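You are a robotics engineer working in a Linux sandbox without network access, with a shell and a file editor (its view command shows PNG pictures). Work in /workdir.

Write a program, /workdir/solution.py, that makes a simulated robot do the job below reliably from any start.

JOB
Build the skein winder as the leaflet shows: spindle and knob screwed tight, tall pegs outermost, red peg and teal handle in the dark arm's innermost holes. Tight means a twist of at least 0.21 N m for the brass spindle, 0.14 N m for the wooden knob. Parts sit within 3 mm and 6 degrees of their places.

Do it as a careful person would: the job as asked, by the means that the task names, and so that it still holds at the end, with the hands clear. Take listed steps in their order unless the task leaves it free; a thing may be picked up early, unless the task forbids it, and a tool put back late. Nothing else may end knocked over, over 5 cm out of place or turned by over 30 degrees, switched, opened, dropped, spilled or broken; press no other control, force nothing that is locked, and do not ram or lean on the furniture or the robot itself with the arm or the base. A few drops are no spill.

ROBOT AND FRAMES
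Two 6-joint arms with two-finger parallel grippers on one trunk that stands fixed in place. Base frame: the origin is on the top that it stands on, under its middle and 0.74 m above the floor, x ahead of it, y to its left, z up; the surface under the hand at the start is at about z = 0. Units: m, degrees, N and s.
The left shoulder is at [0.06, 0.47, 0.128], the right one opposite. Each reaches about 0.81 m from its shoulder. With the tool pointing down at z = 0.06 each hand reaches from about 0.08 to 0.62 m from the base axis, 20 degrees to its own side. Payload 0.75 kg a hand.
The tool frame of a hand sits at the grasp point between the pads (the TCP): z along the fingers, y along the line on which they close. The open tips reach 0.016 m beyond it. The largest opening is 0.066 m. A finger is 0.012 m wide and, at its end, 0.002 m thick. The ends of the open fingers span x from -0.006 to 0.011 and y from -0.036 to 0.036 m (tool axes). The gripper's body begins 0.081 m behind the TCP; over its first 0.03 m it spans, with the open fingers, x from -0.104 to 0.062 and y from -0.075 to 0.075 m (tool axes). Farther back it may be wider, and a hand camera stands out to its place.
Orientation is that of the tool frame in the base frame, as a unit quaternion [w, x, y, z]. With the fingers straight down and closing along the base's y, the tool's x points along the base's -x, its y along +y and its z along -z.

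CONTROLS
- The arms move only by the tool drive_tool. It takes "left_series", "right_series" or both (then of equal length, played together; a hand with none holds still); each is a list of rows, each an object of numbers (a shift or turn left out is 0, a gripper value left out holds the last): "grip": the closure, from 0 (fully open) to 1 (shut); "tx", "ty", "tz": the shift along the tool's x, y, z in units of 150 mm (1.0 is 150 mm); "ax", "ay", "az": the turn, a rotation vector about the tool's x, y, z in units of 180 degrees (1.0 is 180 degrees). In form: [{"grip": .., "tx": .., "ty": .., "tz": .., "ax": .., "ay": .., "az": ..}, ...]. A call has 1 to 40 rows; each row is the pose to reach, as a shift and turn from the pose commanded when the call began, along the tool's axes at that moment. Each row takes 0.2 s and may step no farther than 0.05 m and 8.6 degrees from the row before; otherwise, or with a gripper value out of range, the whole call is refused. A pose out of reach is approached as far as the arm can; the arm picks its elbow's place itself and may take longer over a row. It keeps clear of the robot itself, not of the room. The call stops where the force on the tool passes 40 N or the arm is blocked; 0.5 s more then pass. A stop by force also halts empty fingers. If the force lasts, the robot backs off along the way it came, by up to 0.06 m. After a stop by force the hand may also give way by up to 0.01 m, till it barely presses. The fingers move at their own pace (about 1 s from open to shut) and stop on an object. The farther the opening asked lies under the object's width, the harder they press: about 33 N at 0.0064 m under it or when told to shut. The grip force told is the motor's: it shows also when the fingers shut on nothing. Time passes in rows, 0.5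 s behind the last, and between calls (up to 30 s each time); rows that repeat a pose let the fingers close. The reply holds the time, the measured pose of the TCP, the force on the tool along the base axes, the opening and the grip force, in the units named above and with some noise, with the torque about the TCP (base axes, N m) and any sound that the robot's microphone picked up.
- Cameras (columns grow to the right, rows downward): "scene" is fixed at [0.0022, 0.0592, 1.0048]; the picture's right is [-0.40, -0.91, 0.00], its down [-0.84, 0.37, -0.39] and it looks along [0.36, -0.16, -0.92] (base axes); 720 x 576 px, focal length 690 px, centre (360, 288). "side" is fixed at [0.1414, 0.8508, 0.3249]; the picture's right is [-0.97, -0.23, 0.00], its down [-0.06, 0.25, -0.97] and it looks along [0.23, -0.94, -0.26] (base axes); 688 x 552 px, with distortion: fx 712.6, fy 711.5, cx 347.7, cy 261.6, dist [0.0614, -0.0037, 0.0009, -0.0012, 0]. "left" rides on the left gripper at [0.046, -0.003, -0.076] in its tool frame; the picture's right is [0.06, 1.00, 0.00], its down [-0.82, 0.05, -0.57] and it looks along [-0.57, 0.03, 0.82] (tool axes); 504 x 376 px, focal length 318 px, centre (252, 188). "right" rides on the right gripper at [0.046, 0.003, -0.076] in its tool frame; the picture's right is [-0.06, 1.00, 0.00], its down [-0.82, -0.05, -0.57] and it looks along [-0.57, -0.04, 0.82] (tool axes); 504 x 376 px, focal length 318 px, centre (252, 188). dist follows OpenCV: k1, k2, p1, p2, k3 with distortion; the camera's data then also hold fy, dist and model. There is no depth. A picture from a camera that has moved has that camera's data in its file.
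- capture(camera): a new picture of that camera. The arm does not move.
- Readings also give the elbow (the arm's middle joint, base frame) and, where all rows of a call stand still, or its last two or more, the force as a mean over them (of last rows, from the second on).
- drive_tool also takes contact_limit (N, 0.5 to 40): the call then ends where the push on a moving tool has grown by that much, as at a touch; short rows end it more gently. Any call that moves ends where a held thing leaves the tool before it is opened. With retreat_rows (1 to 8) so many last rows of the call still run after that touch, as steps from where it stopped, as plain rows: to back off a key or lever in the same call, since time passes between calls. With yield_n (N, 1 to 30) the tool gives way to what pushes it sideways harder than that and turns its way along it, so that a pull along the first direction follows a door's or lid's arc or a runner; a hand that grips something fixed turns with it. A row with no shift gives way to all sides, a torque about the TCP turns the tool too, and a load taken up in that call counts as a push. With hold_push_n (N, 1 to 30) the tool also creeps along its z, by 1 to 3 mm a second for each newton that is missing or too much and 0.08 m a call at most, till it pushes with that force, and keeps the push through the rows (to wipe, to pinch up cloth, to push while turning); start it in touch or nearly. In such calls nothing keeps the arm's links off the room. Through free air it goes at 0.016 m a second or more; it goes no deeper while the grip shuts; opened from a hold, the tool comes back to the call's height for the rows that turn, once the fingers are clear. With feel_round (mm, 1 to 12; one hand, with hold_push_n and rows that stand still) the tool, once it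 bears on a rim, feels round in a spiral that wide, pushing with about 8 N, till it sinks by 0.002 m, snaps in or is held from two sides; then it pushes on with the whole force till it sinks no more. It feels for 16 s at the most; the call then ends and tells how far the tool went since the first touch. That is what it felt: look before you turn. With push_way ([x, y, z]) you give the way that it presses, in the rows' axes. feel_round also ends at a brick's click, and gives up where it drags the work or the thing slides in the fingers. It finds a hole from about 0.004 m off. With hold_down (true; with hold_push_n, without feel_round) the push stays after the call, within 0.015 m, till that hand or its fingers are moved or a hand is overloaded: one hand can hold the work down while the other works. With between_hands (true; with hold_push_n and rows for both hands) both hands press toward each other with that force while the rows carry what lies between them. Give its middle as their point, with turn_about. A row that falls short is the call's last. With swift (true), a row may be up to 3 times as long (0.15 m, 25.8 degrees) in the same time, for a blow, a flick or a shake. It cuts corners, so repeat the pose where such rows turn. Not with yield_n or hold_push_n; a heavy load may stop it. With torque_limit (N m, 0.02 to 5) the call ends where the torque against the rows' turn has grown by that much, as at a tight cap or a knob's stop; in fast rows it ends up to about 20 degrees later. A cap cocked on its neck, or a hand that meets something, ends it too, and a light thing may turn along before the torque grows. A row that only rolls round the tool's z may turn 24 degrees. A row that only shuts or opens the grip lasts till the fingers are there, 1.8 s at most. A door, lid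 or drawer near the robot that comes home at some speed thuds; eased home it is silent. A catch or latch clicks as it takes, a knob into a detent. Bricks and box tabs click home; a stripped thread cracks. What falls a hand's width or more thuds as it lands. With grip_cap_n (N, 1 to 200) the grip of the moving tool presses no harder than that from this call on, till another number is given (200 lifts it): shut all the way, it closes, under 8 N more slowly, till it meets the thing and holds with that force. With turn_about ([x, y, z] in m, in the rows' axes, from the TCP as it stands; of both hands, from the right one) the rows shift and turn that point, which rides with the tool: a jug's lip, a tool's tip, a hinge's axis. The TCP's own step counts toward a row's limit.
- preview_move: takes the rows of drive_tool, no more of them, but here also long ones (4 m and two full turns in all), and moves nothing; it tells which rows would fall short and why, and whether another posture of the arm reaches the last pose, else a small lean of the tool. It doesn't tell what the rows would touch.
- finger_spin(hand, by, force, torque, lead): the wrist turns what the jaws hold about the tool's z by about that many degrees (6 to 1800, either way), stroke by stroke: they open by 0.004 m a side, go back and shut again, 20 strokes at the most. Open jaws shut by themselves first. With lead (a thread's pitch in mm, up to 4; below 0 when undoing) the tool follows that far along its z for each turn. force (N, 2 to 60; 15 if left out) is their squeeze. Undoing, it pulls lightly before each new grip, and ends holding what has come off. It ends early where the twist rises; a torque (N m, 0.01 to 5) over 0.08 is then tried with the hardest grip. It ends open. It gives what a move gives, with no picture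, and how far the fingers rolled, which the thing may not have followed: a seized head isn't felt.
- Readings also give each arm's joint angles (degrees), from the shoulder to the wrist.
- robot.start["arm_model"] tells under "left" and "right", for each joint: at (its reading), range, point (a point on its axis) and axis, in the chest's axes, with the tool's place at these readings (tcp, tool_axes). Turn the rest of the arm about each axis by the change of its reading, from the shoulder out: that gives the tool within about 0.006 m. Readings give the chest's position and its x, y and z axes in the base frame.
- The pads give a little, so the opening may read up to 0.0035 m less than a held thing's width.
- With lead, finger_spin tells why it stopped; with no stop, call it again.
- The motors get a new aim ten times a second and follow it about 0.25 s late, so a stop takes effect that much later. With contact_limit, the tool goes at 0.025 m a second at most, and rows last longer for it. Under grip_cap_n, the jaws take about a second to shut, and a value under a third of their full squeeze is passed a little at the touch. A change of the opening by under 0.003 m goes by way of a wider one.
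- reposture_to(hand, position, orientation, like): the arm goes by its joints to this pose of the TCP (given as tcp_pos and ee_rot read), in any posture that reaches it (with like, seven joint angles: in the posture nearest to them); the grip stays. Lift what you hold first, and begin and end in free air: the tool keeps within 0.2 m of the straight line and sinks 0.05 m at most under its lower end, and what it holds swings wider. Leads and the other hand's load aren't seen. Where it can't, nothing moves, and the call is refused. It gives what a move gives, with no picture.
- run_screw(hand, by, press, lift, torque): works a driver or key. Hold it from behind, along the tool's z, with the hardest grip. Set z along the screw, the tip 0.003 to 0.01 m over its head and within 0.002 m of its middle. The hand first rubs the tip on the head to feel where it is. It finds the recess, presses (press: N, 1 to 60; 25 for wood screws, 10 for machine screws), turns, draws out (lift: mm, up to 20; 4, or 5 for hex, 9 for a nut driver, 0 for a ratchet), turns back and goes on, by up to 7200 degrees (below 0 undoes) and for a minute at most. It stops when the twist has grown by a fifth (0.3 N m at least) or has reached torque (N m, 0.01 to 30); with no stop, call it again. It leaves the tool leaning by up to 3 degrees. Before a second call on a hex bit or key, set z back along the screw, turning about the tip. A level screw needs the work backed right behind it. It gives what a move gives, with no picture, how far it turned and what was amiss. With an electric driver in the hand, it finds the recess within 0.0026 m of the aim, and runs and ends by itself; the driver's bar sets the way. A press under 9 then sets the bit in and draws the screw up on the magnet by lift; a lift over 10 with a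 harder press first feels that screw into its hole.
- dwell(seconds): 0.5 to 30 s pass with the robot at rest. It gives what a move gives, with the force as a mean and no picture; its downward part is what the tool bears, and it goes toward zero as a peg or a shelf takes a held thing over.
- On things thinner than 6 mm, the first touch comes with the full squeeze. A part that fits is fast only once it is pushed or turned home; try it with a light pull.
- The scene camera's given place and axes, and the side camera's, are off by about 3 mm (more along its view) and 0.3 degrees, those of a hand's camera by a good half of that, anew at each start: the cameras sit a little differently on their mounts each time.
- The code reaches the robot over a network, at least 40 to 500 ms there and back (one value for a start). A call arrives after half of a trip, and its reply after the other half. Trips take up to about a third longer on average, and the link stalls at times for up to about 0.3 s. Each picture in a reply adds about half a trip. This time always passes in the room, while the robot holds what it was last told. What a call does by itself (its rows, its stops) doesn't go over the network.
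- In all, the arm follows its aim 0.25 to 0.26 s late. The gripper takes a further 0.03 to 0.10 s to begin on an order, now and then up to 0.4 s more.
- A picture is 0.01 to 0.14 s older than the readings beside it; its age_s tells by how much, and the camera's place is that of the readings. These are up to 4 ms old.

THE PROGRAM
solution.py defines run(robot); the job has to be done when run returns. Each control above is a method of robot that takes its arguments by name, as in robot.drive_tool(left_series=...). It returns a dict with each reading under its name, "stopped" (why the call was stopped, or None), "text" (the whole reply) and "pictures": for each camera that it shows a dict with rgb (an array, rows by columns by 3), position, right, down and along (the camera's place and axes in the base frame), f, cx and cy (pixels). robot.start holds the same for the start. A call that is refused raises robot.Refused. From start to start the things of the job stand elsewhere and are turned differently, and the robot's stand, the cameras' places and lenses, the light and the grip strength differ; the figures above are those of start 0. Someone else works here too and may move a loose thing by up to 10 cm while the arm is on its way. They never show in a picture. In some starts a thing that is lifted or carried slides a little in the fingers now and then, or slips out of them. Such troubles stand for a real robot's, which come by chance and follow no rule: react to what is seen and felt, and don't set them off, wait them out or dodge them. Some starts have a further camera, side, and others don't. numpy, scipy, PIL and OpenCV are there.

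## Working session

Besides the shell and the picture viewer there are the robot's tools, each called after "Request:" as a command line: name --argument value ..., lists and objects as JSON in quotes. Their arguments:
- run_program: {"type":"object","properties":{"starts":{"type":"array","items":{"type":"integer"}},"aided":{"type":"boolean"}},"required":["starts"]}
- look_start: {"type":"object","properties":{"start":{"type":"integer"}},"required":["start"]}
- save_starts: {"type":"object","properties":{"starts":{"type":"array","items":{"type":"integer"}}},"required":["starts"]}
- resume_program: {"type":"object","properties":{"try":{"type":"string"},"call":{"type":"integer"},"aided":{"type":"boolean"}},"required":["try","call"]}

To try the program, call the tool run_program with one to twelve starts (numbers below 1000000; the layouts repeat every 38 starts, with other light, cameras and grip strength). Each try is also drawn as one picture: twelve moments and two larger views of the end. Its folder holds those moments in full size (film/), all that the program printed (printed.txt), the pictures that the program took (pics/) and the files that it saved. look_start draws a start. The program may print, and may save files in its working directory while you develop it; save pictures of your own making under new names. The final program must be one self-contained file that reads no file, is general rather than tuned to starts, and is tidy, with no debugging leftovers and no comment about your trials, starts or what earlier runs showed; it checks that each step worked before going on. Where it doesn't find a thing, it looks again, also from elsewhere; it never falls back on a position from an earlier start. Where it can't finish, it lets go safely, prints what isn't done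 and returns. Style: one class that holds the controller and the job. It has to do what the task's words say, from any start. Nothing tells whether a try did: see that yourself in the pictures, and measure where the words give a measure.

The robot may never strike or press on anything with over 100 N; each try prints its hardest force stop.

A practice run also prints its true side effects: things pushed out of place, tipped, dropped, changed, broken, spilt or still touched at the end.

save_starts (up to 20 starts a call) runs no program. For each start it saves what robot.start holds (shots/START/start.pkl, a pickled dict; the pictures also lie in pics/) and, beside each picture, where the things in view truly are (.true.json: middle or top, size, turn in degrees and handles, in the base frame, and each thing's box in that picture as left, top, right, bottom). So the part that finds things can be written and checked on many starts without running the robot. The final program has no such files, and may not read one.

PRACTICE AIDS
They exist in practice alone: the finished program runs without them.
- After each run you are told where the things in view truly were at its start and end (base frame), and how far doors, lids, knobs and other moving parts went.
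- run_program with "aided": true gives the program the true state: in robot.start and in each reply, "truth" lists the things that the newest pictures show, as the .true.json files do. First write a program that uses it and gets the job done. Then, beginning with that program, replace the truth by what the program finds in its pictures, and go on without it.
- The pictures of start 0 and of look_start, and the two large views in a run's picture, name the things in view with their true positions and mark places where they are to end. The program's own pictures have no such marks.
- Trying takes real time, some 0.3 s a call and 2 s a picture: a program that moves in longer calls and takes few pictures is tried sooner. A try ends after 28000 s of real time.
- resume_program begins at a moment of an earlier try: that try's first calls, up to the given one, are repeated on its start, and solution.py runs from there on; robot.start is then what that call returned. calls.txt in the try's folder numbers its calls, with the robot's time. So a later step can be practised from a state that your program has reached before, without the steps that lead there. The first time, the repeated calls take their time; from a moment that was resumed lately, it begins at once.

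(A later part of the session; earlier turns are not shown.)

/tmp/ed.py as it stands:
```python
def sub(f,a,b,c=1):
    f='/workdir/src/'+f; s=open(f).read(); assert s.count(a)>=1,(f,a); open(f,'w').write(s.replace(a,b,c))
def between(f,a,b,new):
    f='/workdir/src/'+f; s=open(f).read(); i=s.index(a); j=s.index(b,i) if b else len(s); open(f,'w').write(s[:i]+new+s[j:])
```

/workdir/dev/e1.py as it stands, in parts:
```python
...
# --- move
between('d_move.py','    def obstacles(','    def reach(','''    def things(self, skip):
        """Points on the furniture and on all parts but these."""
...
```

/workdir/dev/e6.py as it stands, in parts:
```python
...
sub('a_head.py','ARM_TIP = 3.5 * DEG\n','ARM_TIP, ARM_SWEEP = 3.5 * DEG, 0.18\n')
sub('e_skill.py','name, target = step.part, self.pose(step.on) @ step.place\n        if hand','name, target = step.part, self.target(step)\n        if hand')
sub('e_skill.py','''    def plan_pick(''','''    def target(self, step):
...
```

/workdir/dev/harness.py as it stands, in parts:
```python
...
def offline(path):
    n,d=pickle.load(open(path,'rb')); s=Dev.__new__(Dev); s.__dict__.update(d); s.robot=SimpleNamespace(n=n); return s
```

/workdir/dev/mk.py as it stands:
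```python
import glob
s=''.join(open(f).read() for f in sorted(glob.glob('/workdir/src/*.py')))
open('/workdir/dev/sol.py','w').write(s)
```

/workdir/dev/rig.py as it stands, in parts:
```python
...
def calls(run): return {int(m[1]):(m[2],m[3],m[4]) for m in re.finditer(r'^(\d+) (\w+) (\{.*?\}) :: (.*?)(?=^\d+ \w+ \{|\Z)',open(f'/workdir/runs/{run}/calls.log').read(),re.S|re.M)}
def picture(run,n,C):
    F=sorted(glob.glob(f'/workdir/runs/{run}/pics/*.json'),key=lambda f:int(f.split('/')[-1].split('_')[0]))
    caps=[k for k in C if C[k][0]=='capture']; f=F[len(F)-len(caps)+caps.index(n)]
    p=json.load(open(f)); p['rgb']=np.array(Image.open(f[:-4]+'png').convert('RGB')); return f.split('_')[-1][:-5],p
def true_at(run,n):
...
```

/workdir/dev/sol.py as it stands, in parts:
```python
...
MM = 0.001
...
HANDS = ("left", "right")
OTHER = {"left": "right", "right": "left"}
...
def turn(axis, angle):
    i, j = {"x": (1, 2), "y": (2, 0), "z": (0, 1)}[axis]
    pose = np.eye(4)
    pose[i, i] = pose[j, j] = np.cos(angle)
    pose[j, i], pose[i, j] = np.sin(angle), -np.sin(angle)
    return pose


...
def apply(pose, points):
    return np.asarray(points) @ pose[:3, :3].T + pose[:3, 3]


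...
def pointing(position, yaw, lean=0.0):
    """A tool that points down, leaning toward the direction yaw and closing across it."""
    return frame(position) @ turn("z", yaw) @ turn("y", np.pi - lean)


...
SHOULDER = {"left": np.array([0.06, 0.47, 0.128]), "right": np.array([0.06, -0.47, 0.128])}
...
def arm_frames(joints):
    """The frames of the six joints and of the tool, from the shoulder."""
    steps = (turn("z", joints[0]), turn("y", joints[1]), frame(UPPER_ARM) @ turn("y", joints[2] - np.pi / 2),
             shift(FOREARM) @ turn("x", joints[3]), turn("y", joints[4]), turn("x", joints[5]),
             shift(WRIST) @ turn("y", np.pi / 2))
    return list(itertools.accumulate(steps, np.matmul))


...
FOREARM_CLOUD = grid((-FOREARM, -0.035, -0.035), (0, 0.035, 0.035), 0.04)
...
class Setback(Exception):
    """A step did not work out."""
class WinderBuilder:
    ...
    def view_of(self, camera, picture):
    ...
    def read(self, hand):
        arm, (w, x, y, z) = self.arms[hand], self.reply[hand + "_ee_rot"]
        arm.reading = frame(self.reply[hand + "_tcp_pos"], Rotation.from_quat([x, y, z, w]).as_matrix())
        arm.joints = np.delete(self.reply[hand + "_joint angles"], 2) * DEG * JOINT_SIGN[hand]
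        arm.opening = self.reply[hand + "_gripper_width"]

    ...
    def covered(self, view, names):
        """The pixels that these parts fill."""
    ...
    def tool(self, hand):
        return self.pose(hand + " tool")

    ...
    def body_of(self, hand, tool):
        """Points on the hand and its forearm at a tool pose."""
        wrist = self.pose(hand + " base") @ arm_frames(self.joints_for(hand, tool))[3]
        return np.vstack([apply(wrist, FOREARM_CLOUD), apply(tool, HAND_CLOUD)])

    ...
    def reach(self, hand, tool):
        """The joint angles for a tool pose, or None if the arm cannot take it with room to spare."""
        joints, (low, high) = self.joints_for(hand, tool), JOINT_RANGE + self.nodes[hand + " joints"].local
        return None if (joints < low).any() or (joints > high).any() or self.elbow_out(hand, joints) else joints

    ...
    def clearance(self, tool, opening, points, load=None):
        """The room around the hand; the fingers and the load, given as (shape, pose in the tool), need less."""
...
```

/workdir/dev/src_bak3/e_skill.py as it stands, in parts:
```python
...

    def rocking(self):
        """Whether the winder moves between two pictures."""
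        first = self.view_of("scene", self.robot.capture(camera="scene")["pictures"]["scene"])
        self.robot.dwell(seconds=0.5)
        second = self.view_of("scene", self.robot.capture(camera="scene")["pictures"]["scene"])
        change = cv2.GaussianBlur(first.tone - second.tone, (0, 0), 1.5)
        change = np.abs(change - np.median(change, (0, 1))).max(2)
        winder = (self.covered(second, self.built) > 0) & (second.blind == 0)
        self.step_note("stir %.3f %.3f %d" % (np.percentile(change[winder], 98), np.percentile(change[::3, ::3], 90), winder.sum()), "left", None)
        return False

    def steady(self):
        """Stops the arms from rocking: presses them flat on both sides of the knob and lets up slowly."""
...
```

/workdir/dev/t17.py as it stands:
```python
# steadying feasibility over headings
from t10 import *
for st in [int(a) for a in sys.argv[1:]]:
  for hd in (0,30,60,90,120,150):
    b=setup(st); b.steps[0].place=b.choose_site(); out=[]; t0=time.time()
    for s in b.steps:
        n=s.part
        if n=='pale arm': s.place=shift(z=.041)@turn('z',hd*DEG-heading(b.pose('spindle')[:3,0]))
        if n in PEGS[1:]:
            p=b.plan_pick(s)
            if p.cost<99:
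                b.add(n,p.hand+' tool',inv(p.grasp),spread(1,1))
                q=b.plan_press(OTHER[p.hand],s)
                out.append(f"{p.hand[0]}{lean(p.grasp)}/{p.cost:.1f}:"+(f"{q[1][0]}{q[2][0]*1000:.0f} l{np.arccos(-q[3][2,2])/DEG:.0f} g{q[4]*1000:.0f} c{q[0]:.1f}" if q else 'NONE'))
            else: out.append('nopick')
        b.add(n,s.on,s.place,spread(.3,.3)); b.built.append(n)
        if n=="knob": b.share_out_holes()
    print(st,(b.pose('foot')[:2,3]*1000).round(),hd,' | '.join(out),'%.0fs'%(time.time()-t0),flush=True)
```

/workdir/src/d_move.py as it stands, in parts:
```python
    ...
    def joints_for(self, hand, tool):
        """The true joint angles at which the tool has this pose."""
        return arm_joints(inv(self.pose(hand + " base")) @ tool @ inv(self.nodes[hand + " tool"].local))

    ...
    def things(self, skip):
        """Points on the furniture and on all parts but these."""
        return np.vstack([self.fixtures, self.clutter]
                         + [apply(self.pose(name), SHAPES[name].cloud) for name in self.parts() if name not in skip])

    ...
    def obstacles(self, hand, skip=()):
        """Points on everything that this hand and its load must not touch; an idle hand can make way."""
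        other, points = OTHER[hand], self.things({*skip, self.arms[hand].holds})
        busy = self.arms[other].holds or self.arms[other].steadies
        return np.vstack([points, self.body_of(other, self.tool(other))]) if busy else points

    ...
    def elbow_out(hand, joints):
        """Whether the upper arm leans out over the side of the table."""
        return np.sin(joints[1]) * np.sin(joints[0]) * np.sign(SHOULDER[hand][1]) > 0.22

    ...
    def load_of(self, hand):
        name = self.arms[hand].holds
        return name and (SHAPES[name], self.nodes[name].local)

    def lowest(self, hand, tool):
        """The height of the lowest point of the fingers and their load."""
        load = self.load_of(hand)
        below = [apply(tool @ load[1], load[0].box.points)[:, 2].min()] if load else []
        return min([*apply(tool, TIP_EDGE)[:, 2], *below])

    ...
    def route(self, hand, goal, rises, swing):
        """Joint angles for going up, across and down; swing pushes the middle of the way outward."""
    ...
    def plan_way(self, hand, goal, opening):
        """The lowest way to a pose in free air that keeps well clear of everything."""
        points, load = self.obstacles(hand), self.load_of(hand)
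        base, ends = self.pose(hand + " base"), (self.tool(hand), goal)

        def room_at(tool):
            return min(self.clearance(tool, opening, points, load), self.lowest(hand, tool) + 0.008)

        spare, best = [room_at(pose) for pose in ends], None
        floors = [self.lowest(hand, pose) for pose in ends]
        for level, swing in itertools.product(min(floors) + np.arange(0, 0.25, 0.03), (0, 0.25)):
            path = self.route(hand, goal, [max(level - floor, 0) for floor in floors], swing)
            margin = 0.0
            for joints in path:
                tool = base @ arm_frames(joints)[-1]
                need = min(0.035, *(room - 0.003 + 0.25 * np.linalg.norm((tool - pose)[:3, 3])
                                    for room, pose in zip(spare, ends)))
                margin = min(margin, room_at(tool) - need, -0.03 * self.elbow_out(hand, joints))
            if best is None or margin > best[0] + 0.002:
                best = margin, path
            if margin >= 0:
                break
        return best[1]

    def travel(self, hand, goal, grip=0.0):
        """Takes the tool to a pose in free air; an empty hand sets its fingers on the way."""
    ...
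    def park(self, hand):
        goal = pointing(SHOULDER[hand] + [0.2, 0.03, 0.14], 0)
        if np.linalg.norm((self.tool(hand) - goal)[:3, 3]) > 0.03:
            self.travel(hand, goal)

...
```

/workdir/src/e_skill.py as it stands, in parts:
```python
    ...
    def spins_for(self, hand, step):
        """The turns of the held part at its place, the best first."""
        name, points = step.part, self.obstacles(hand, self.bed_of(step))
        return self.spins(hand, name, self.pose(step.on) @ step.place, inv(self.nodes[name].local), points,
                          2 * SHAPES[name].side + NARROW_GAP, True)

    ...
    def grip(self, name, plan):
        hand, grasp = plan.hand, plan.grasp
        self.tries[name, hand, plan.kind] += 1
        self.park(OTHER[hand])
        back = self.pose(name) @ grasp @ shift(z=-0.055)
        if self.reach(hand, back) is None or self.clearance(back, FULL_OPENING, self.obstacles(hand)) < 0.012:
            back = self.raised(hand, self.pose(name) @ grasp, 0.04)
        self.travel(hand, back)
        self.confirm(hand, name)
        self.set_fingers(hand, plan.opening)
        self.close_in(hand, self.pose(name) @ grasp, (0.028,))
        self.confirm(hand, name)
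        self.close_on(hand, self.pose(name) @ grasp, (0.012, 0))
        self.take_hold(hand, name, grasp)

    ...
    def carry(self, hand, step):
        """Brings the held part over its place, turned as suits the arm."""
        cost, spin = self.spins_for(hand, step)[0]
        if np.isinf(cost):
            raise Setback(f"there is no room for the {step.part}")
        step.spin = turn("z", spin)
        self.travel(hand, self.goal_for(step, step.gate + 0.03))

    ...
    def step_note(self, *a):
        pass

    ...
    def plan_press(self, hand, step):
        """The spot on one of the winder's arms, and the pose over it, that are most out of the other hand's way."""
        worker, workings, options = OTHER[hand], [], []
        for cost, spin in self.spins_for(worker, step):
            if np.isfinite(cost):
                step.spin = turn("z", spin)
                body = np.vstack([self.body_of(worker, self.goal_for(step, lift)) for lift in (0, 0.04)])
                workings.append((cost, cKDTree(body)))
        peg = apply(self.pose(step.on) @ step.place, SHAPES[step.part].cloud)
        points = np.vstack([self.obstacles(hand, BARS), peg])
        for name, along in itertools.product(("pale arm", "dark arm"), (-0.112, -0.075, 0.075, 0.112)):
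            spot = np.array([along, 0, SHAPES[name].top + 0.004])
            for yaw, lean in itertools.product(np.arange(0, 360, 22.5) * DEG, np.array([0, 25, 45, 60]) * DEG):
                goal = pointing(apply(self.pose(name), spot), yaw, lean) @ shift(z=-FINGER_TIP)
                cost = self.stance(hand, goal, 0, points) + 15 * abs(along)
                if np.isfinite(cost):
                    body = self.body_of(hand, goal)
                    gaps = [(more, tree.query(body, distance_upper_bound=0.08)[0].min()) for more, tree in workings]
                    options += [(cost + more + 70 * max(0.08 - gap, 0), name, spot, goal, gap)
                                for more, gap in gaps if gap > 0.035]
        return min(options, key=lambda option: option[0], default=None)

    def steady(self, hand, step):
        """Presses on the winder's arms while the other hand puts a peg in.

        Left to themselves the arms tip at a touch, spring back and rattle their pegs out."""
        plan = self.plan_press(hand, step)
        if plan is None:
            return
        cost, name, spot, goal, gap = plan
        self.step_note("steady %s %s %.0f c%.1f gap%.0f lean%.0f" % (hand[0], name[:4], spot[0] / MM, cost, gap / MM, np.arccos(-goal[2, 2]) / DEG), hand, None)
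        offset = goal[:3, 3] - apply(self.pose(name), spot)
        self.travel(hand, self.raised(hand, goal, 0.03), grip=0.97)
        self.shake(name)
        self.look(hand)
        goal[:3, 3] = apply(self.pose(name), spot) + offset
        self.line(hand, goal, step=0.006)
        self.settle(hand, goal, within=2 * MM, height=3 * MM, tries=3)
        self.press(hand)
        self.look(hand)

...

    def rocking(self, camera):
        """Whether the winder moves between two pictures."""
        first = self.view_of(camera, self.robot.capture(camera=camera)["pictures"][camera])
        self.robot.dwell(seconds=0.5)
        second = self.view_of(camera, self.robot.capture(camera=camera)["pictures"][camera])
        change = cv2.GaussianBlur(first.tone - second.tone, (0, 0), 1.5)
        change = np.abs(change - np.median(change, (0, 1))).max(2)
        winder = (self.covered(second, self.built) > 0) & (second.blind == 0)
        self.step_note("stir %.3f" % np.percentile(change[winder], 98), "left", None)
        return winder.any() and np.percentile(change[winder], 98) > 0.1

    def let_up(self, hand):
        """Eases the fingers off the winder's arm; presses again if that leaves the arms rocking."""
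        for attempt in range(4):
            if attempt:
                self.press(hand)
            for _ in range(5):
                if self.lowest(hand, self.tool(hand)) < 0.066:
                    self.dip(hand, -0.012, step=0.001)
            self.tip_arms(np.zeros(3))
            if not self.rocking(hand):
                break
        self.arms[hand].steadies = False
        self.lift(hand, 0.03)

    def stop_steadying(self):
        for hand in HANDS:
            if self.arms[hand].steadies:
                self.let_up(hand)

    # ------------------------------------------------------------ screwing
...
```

```bash
cd /workdir/dev; W=130 ./sm 039_start10 0 767 | cut -c1-800; W=130 ./sm 039_start24 0 822 | cut -c1-900;  grep -h "passed its limit" ../runs/039*/calls.log | cut -c1-220
```

```text
== /workdir/runs/039_start10/

30 PART foot r 0 z19 g16 c2.0  | 56 H -1.8 -1.7 z9.2 r-0 0 -0 P0 | 62 S 1.6 0.2 z0.1 r0 -1 -0 P6 | 66 released 1.7 0.6 z0.0 r0 0 -0 P-8 | 66 DONE foot t=144 | 
66 PART cross foot l 0 z19 g16 c1.3  | 90 H 0.5 0.0 z27.1 r0 0 -0 P-1 | 105 S 0.2 0.4 z0.2 r0 1 0 P7 | 108 L 1.2 -0.3 z3.0 r0 -1 0 P0 | 112 released -0.3 0.2 z-0.4 r-0 -0 0 P-6 | 112 DONE cross foot t=207 | 
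117 PART spindle r 0 z40 g16 c0.1  | 132 H -0.1 0.4 z25.5 r-0 -0 0 P-1 | 151 S -0.4 0.6 z5.4 r-1 1 0 P10 | 153 L 0.4 -0.4 z5.1 r-1 1 -0 P2 | 165 R z4.6 P2 | 186 R z3.8 P-0 | 199 R z2.9 P0 | 214 R z1.7 P2 | 230 R z0.8 P-3 | 258 R z0.4 P-2 | 273 R z0.8 P0 | 281 tight 0.01/0.7 0.10/1.2 0.28/2.5 0.33/2.7 0.38/2.6  | 286 released -0.1 -0.4 z-0.7 r0 -1 0 P-7 | 286 DONE spindle t=459 | 
286 PART first washer r 0 z15 g16 c1.1  | 305 H 1.6 0.9 z41.9 r-0 0 0 P-1 | 334 S 0.5 0.8 z3.4 r-1 1 0 P6 | 339 L 0.3 -0.2 z3.3 r-0 1 0 P3 | 343 released 0.1 -0.1 z0.2 r1 -2 -0 P-7 | 343 DONE first washer t=525 | 
345 PART handle r 12 z57 g16 c0.5 REST | 361 H -0.3 0.5 z9.1 r0 -0 0 P-0 | 376 S 0.6 2.5 z0.8 r0 0 0 P7 | 382 released 0.9 1.4 z0.0 r0 0 0 P-6 | 
382 PART pale arm l 0 z18 g16 c1.7  | 402 H -0.4 0.0 z34.1 r-0 0 -0 P-7 | 442 S 0.4 -0.3 z-0.8 r1 0 -0 P6 | 444 L 0.3 -0.4 z-0.5 r0 0 -0 P2 | 449 released -0.3 -0.4 z-0.0 r0 -0 -0 P-1 | 449 DONE pale arm t=651 | 
449 PART dark arm l -15 z21 g16 c1.2  | 468 H 0.3 -1.4 z28.7 r-0 -0 -0 P0 | 504 S -0.1 -0.9 z-1.2 r1 -0 -1 P5 | 508 L 0.3 -0.1 z-0.4 r0 1 -1 P1 | 512 released 0.4 -0.0 z-1.1 r-0 -0 -1 P-7 | 512 DONE dark arm t=719 | 
512 PART second washer r 0 z15 g16 c1.1  | 535 H 1.5 1.0 z21.1 r0 0 0 P-1 | 560 S 1.1 0.7 z1.7 r-1 2 0 P11 | 563 L 0.9 0.1 z2.0 r-0 1 0 P2 | 569 S 0.6 0.9 z2.4 r-0 1 0 P8 | 572 L 0.4 -0.1 z2.4 r-0 1 0 P1 | 574 S 0.0 0.9 z2.8 r-0 1 0 P10 | 576 L 0.3 -0.1 z2.6 r0 1 0 P-0 | 581 released 0.1 0.1 z0.4 r0 -1 -0 P-8 | 581 DONE second washer t=798 | 
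583 PART knob r 0 z18 g16 c0.4  | 600 H -0.0 1.9 z17.9 r0 0 -0 P0 | 609 S -0.7 -0.3 z7.6 r-1 0 -0 P7 | 611 L -0.2 -0.5 z7.7 r-1 0 -0 P0 | 627 R z7.3 P-5 | 643 R z6.5 P-0 | 663 R z5.7 P1 | 678 R z4.7 P-3 | 700 R z3.8 P1 | 714 R z3.0 P2 | 732 R z2.4 P-2 | 752 R z1.7 P2 | 760 tight 0.16/2.1 0.28/2.6 0.36/3.0  | 767 released -0.1 0.0 z1.0 r0 -0 -0 P-8 | 767 DONE knob t=1071 | 
767 PART tall peg 1 r 0 z100 g16 c0.2  | 
== /workdir/runs/039_start24/

35 PART red peg l 0 z49 g16 c0.1 REST | 56 H 0.8 0.6 z8.6 r0 -0 -0 P1 | 70 S 0.6 0.2 z0.1 r0 0 0 P5 | 76 released 0.6 0.4 z0.0 r0 0 0 P-7 | 
76 PART foot r 0 z18 g16 c1.2  | 94 H 1.9 1.8 z10.2 r0 -0 0 P-1 | 108 S 0.2 1.0 z0.5 r-1 0 0 P6 | 115 released 0.0 0.9 z0.0 r0 0 0 P-6 | 115 DONE foot t=248 | 
115 PART cross foot l 15 z21 g16 c1.5  | 143 H 2.8 2.6 z30.9 r-0 -0 0 P-0 | 160 S 0.6 1.3 z0.6 r-0 1 0 P8 | 164 L 0.8 0.4 z-0.1 r-0 0 -0 P-0 | 168 released 0.8 0.4 z-0.2 r-0 0 0 P-7 | 168 DONE cross foot t=329 | 
173 PART spindle r 0 z40 g16 c0.9  | 192 H 1.5 1.6 z22.3 r-0 0 -0 P-2 | 206 S -0.3 -0.2 z5.2 r-1 1 -0 P10 | 208 L 0.6 0.4 z4.8 r-1 1 -1 P2 | 227 R z4.7 P-4 | 244 R z4.0 P-0 | 262 R z2.9 P-2 | 279 R z1.7 P1 | 294 R z0.7 P0 | 306 R z0.4 P-1 | 316 tight 0.16/2.7 0.21/2.6 0.32/3.0 0.34/3.2 0.36/3.9  | 324 released 0.3 -0.1 z-0.2 r-0 -0 0 P-8 | 324 DONE spindle t=600 | 
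324 PART first washer r 0 z15 g16 c1.1  | 345 H 2.1 1.9 z39.5 r0 -0 0 P1 | 361 S 1.4 0.0 z23.2 r-1 1 0 P7 | 364 L 1.6 0.1 z23.0 r-0 1 0 P3 | 375 S 0.5 1.2 z3.1 r0 1 0 P6 | 378 L -0.1 0.4 z2.6 r-3 6 0 P-0 | 382 released -0.4 0.3 z-0.1 r1 -1 -0 P-6 | 382 DONE first washer t=683 | 
382 PART pale arm l 0 z18 g16 c-0.5  | 404 H 1.0 -2.2 z37.9 r-0 -0 -0 P-5 | 439 S -0.2 0.1 z-0.6 r0 1 0 P7 | 441 L -0.7 0.0 z-0.4 r0 1 1 P1 | 445 released -0.6 -0.1 z0.1 r-0 0 0 P-7 | 445 DONE pale arm t=776 | 
445 PART dark arm l 0 z19 g16 c1.0  | 472 H -1.6 2.0 z30.1 r1 -0 0 P-1 | 498 S 0.1 0.4 z-1.1 r-0 1 0 P8 | 500 L 0.3 -0.1 z-0.7 r0 0 0 P3 | 507 released 0.4 -0.2 z-0.6 r-0 0 -0 P-8 | 507 DONE dark arm t=863 | 
507 PART second washer r 0 z15 g16 c1.0  | 528 H 1.9 2.2 z21.0 r-0 -0 -0 P1 | 554 S 0.2 0.2 z2.3 r-1 1 0 P10 | 556 L 0.3 -0.2 z2.7 r-1 1 -0 P3 | 557 S 0.4 -0.2 z2.5 r-1 1 -0 P7 | 559 L 0.5 -0.1 z2.5 r-1 1 -0 P3 | 560 S 0.5 0.2 z2.5 r-1 1 -0 P8 | 563 L 0.6 -0.1 z2.5 r-1 0 0 P2 | 567 released 0.4 -0.2 z0.6 r1 -0 -0 P-7 | 567 DONE second washer t=955 | 
571 PART knob r 12 z19 g16 c3.9 REST | 597 H 1.2 3.6 z11.0 r1 -0 -0 P-1 | 611 S -0.4 0.5 z1.6 r0 1 -0 P14 | 616 released 1.1 0.6 z0.0 r0 0 -0 P-9 | 
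618 PART knob r 0 z18 g16 c0.0  | 643 H 1.5 -1.1 z16.9 r0 -0 -0 P0 | 667 S -0.4 -0.2 z7.5 r-0 1 0 P7 | 669 L -0.2 -0.3 z7.5 r-0 1 0 P0 | 684 R z6.3 P-4 | 699 R z5.8 P1 | 711 R z5.3 P3 | 724 R z4.4 P2 | 747 R z3.7 P-3 | 764 R z2.8 P-1 | 779 R z2.1 P-0 | 798 R z1.4 P-0 | 814 tight 0.05/1.6 0.18/2.8 0.20/2.8 0.21/2.6 0.27/2.9 0.28/3.3  | 822 released -0.3 0.6 z-1.4 r0 -0 -0 P-7 | 822 DONE knob t=1406 | 
822 PART tall peg 1 r 12 z61 g16 c1.1  | 
stopped in row 6 (right hand): the force on the tool passed its limit at 40 N (the readings are from after the stop); the commanded pose is now the measured one
```

```bash
cd /workdir/dev; cat jt.py; python3 jt.py 039_start10 right 876 914; grep -n "passed its limit" -B12 ../runs/039_start10/calls.log | grep -E "^[0-9]+-[0-9]+ |tcp_pos" | cut -c1-150
```

```text
import re,sys,ast
run,hand,a,b=sys.argv[1],sys.argv[2],int(sys.argv[3]),int(sys.argv[4])
last=None
for m in re.finditer(r'^(\d+) (\w+) (\{.*?\}) :: (.*?)(?=^\d+ \w+ \{|\Z)',open(f'/workdir/runs/{run}/calls.log').read(),re.S|re.M):
    n=int(m[1])
    if a<=n<=b and m[2]!='capture':
        g=lambda k: ast.literal_eval(re.search(hand+'_'+k+r': (\[.*?\])',m[4])[1])
        p=g('tcp_pos'); j=g('joint angles'); del j[2]
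        if last: print(n,' '.join('%.1f'%(1000*(x-y)) for x,y in zip(p,p0)),'/',' '.join('%.1f'%(x-y) if abs(x-y)>.05 else '.' for x,y in zip(j,last)))
        else: p0=p
        last=j
878 0.5 1.9 0.0 / . . . 0.1 -0.5 .
879 0.3 1.5 -0.3 / . . 0.1 0.1 . .
880 0.2 1.4 -0.3 / . -0.1 . . . .
881 0.8 0.5 -0.6 / -0.1 . 0.1 . . -0.1
882 1.2 0.2 -0.6 / . . 0.1 . . .
883 0.4 -1.6 -1.4 / . . 0.1 -0.1 0.5 .
884 0.7 -1.1 -1.2 / . . . . -0.2 .
885 1.4 0.3 0.0 / . . -0.2 . -0.3 .
886 2.0 1.1 0.0 / . . . . -0.3 .
887 1.9 1.1 -0.7 / . . 0.1 . -0.1 .
888 0.4 0.5 -1.1 / 0.2 . 0.1 -0.1 0.4 .
889 0.4 0.5 -1.0 / . . . . . .
890 0.4 0.6 -0.9 / . . . . . .
891 0.5 0.7 -0.9 / . . -0.1 . . .
892 1.0 1.7 -1.2 / . . 0.2 . -0.5 .
893 -0.2 0.2 -1.4 / . . -0.1 . 0.7 .
894 0.4 1.0 -0.9 / . . -0.1 . -0.3 .
895 0.7 1.5 -1.3 / . . 0.1 . -0.3 .
896 0.6 1.3 -2.4 / . . 0.1 . . .
897 -0.7 -0.9 -0.6 / . . -0.3 . 1.0 .
898 0.5 0.5 -0.6 / -0.1 0.1 . . -0.6 .
899 1.4 1.7 -1.2 / . . 0.1 . -0.4 .
900 0.4 0.1 -2.3 / . . 0.2 0.1 0.4 -0.1
901 0.4 -0.2 -2.7 / . . . . . .
902 1.6 1.2 -2.8 / -0.1 . -0.1 . -0.4 .
903 1.0 0.5 -4.9 / . . 0.5 . -0.3 .
904 1.0 -0.5 -4.8 / . 0.2 -0.3 -0.1 0.6 0.3
905 1.3 0.6 -4.7 / . 0.1 -0.2 . -0.1 -0.1
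906 1.7 1.5 -4.9 / . . . . -0.3 .
907 1.3 0.5 -5.0 / . . . 0.1 0.3 .
908 1.1 0.2 -6.7 / . 0.2 . . 0.1 .
909 1.1 0.2 -7.1 / . . 0.1 . -0.1 .
910 0.7 0.2 -8.8 / . 0.1 . 0.1 . .
911 0.0 -0.2 -13.6 / 0.2 0.6 . -0.3 0.3 .
912 0.3 0.1 -13.8 / . . . . -0.1 .
913 0.2 -0.4 -18.3 / . 0.5 . . 0.1 .
17006-right_tcp_pos: [0.3493, -0.0506, 0.2045]
```

```bash
cd /workdir/dev; cat > t23.py <<'EOF'
from rig import *
for run,ns in (('039_start10',(917,928,930)),('039_start24',(966,1025,1027))):
    C=calls(run); b=offline(f'/workdir/runs/{run}/state_tall_peg_2.pkl')
    for n in ns:
        if C[n][0]=='capture': n-=1
        for m in re.finditer(r'^((?:left|right)_[a-z_ ]+): (.*)$',C[n][2],re.M): b.reply[m[1]]=ast.literal_eval(m[2])
        for h in HANDS: b.read(h)
        L,R=(b.body_of(h,b.tool(h)) for h in HANDS); d,i=cKDTree(R).query(L); k=d.argmin()
        print(run,n,'gap %.0f'%(d.min()*1000),'Lidx',k,'Ridx',i[k],'nfore',len(FOREARM_CLOUD),L[k],apply(inv(b.tool('left')),L[k])*1000,apply(inv(b.tool('right')),R[i[k]])*1000, 'clr %.0f'%(1000*b.clearance(b.tool('left'),0,R)))
C=calls('039_start10')
for n in C:
    if 'passed its limit' in C[n][2]:
        for k in (n-2,n-1,n): print(k,C[k][1],re.findall(r'\w+_tcp_pos.*|right_ft_force.*|right_joint a.*|.*out of reach.*',C[k][2]))
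EOF
python3 t23.py; tail -5 ../runs/039_start10/log.txt; tail -3 ../runs/039_start10/truth.log
```

```text
039_start10 916 gap 32 Lidx 296 Ridx 134 nfore 81 [0.22 0.01 0.25] [  62.   40. -230.] [ 16.67  78.   -72.  ] clr 29
039_start10 928 gap 4 Lidx 135 Ridx 116 nfore 81 [0.3  0.   0.26] [  40.   78. -102.] [ -6.67  26.   -72.  ] clr -21
039_start10 930 gap 4 Lidx 135 Ridx 116 nfore 81 [0.3  0.   0.26] [  40.   78. -102.] [ -6.67  26.   -72.  ] clr -21
039_start24 966 gap 65 Lidx 302 Ridx 136 nfore 81 [0.23 0.02 0.09] [-16. -20. -15.] [ 40.  78. -72.] clr 50
039_start24 1025 gap 2 Lidx 139 Ridx 290 nfore 81 [ 0.28 -0.03  0.37] [-104.  -28.  -81.] [  35.25   40.   -230.  ] clr -8
039_start24 1027 gap 2 Lidx 139 Ridx 290 nfore 81 [ 0.28 -0.03  0.38] [-104.  -28.  -81.] [  35.25   40.   -230.  ] clr -10
953 {'left_series': 32} ['left_tcp_pos: [0.2073, -0.0603, 0.1878]', 'left hand out of reach, approached as far as the arm can: row 2 (row 2: the arm would meet the other arm; short by 0.031 m and 3.0 degrees)', 'right_tcp_pos: [0.3294, -0.0053, 0.1902]', 'right_ft_force: [-0.5, 2.2, 1.9]', 'right_joint angles: [60.9, 39.1, 0.0, 38.1, -2.6, 100.2, -15.1]']
954 {'left_series': 32} ['left_tcp_pos: [0.2073, -0.0603, 0.1878]', 'left hand out of reach, approached as far as the arm can: row 2 (row 2: the arm would meet the other arm; short by 0.032 m and 3.0 degrees)', 'right_tcp_pos: [0.3293, -0.0053, 0.1902]', 'right_ft_force: [-0.8, 2.4, 2.2]', 'right_joint angles: [60.9, 39.1, 0.0, 38.1, -2.6, 100.2, -15.1]']
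955 {'right_series': 28} ['left_tcp_pos: [0.1909, -0.0658, 0.1911]', 'right_tcp_pos: [0.3493, -0.0506, 0.2045]', 'right_ft_force: [-5.7, -9.2, -4.8]', 'right_joint angles: [56.2, 32.4, 0.0, 47.1, -2.1, 99.5, -8.9]']
951 . SETBACK the left arm was stopped on its way: it is out of reach 
952 STOP it is out of reach
953 STOP it is out of reach
954 STOP it is out of reach
955 STOP stopped in row 6 (right hand): the force on the tool passed its limit at 40 N (the readings are from after the stop); the commanded pose is now the measured one
919 nylon washer:[(218, -70, 44, -46.0, 1), (216, -71, 63, -46.0, 4)] pale arm:[(217, -70, 53, -62.0, 4)] dark arm:[(217, -70, 53, 28.0, 4)] tall peg:[(333, -10, 110, -128.0, 4), (434, -320, 57, -99.0, 0), (425, -374, 57, -99.0, 0), (150, 48, 99, 30.0, 4)] wooden knob:[(217, -70, 75, 101.0, 0)]
920 nylon washer:[(218, -70, 44, -46.0, 1), (217, -71, 63, -46.0, 2)] pale arm:[(217, -70, 53, -62.0, 1)] dark arm:[(217, -70, 53, 27.0, 2)] tall peg:[(335, -8, 104, -128.0, 2), (434, -320, 57, -99.0, 0), (425, -374, 57, -99.0, 0), (154, 50, 98, 30.0, 1)]
921 nylon washer:[(218, -70, 43, -47.0, 0), (217, -70, 62, -47.0, 1)] pale arm:[(217, -70, 53, -63.0, 1)] dark arm:[(217, -70, 53, 27.0, 1)] tall peg:[(338, -9, 99, -129.0, 1), (434, -320, 57, -99.0, 0), (425, -374, 57, -99.0, 0), (156, 50, 99, 29.0, 1)]
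```

View /workdir/runs/039_start10/film.png

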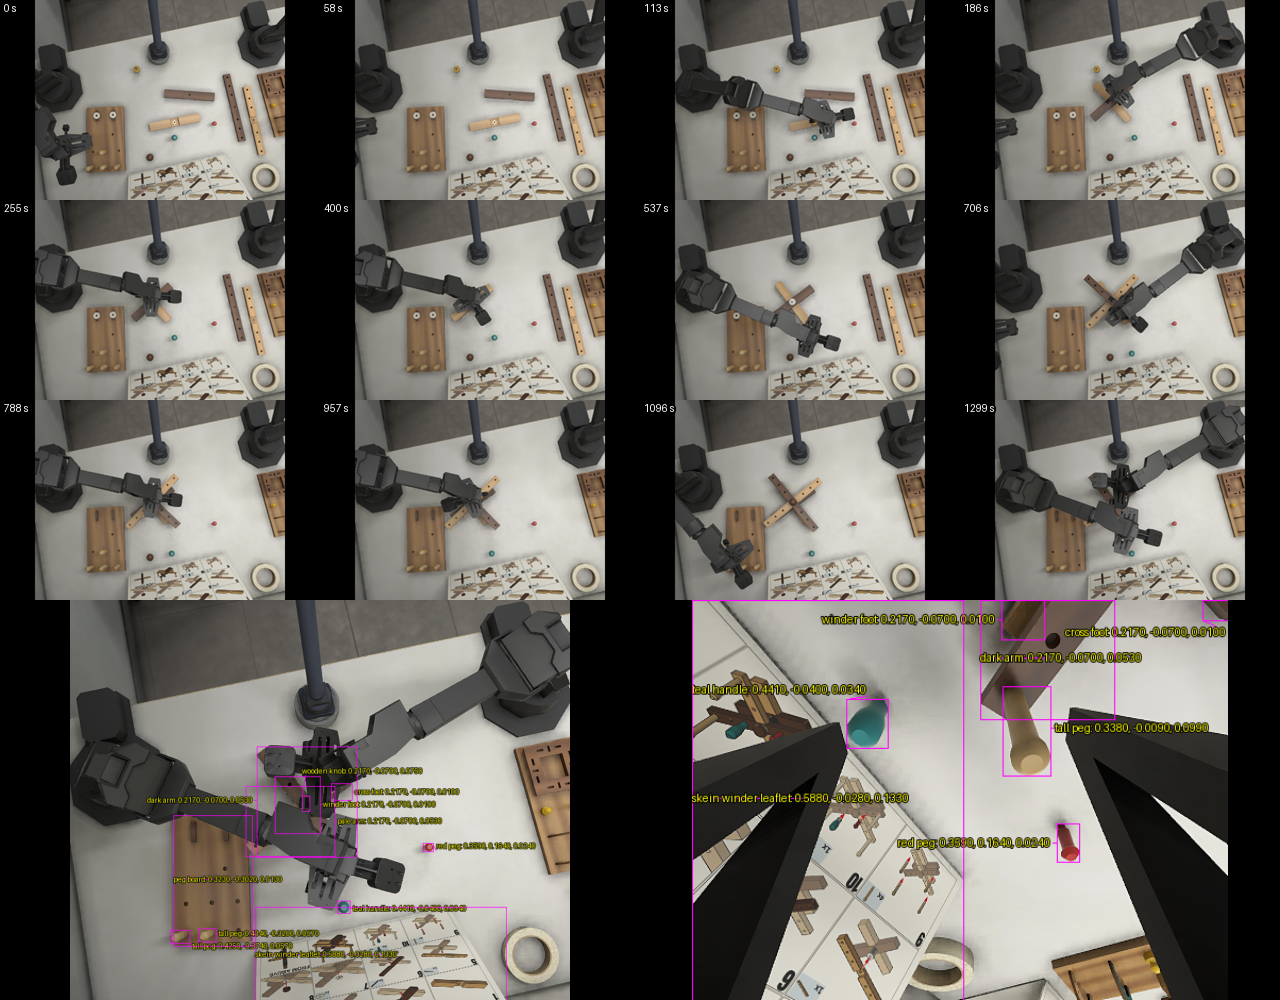

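```bash
cd /workdir/dev; cat > e7.py <<'EOF'
from ed import *
between('d_move.py','''        points, load = self.obstacles(hand), self.load_of(hand)
        base, ends''','''            if best is None or margin''','''        other = self.body_of(OTHER[hand], self.tool(OTHER[hand]))
        points, nearby = np.vstack([self.things([self.arms[hand].holds]), other]), cKDTree(other)
        base, ends, load = self.pose(hand + " base"), (self.tool(hand), goal), self.load_of(hand)

        def room_at(joints):
            *_, wrist, _, _, tool = (base @ pose for pose in arm_frames(joints))
            return min(self.clearance(tool, opening, points, load), self.lowest(hand, tool) + 0.008,
                       nearby.query(apply(wrist, FOREARM_CLOUD), distance_upper_bound=0.07)[0].min() - 0.02)

        spare, best = [room_at(self.joints_for(hand, pose)) for pose in ends], None
        floors = [self.lowest(hand, pose) for pose in ends]
        for level, swing in itertools.product(min(floors) + np.arange(0, 0.25, 0.03), (0, 0.25, -0.25)):
            path = self.route(hand, goal, [max(level - floor, 0) for floor in floors], swing)
            margin = 0.0
            for joints in path:
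                tool = base @ arm_frames(joints)[-1]
                need = min(0.035, *(room - 0.003 + 0.25 * np.linalg.norm((tool - pose)[:3, 3])
                                    for room, pose in zip(spare, ends)))
                margin = min(margin, room_at(joints) - need, -0.03 * self.elbow_out(hand, joints))
''')
sub('d_move.py','''        return best[1]

    def travel''','''        if best[0] < -0.012: self.step_note("way %.0f" % (best[0] / MM), hand, None)
        return best[1]

    def travel''')
sub('e_skill.py','''        cost, spin = self.spins_for(hand, step)[0]
        if np.isinf(cost):
            raise Setback(f"there is no room for the {step.part}")
        step.spin = turn("z", spin)
''','''        if not self.arms[OTHER[hand]].steadies:
            cost, spin = self.spins_for(hand, step)[0]
            if np.isinf(cost):
                raise Setback(f"there is no room for the {step.part}")
            step.spin = turn("z", spin)
''')
sub('e_skill.py','workings.append((cost, cKDTree(body)))','workings.append((cost, step.spin, cKDTree(body)))')
between('e_skill.py','''                    gaps = [(more''','''    def steady(''','''                    for more, spin, tree in workings:
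                        gap = min(tree.query(body, distance_upper_bound=0.09)[0].min(), 0.09)
                        if gap > 0.035:
                            options.append((cost + more + 70 * (0.09 - gap), name, spot, goal, spin, gap))
        return min(options, key=lambda option: option[0], default=None)

''')
sub('e_skill.py','''        plan = self.plan_press(hand, step)
''','''        self.park(OTHER[hand])
        plan = self.plan_press(hand, step)
''')
sub('e_skill.py','cost, name, spot, goal, gap = plan','cost, name, spot, goal, step.spin, gap = plan')
between('e_skill.py','    def rocking(','    def let_up','''    def rocking(self):
        """Whether the winder moves between two pictures."""
        first = self.view_of("scene", self.robot.capture(camera="scene")["pictures"]["scene"])
        self.robot.dwell(seconds=0.5)
        second = self.view_of("scene", self.robot.capture(camera="scene")["pictures"]["scene"])
        change = cv2.GaussianBlur(first.tone - second.tone, (0, 0), 1.5)
        change = np.abs(change - np.median(change, (0, 1))).max(2)
        winder = (self.covered(second, self.built) > 0) & (second.blind == 0)
        self.step_note("stir %.3f" % np.percentile(change[winder], 98), "left", None)
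        return winder.any() and np.percentile(change[winder], 98) > 0.055

''')
sub('e_skill.py','self.rocking(hand)','self.rocking()')
sub('e_skill.py','''            if self.arms[hand].steadies:
                self.let_up(hand)''','''            if self.arms[hand].steadies:
                self.park(OTHER[hand])
                self.let_up(hand)''')
EOF
python3 e7.py; python3 mk.py; sed -i 's/q\[4\]/q[5]/g' t10.py t17.py; cat > t24.py <<'EOF'
from rig import *
b=offline('/workdir/runs/039_start10/state_tall_peg_2.pkl'); b.log=print
for h in HANDS:
    t=time.time(); p=b.plan_way(h,pointing(SHOULDER[h] + [0.2, 0.03, 0.14], 0),.066); print(h,len(p),time.time()-t)
EOF
python3 t24.py
```

```text
. way -23 
left 46 0.9826693534851074
right 27 0.022691965103149414
```

```bash
cd /workdir; ls; cat solution.py; cd dev; python3 mk.py; wc -l sol.py; ls /workdir/runs | tail -5
```

```text
dev
pics
runs
shots
solution.py
src
start0
import sys; sys.path.insert(0,'/workdir/dev')
from harness import *
@guarded
def run(b):
    b.watch=True
    b.run()
1945 sol.py
037_start3
038_start19
038_start3
039_start10
039_start24
```

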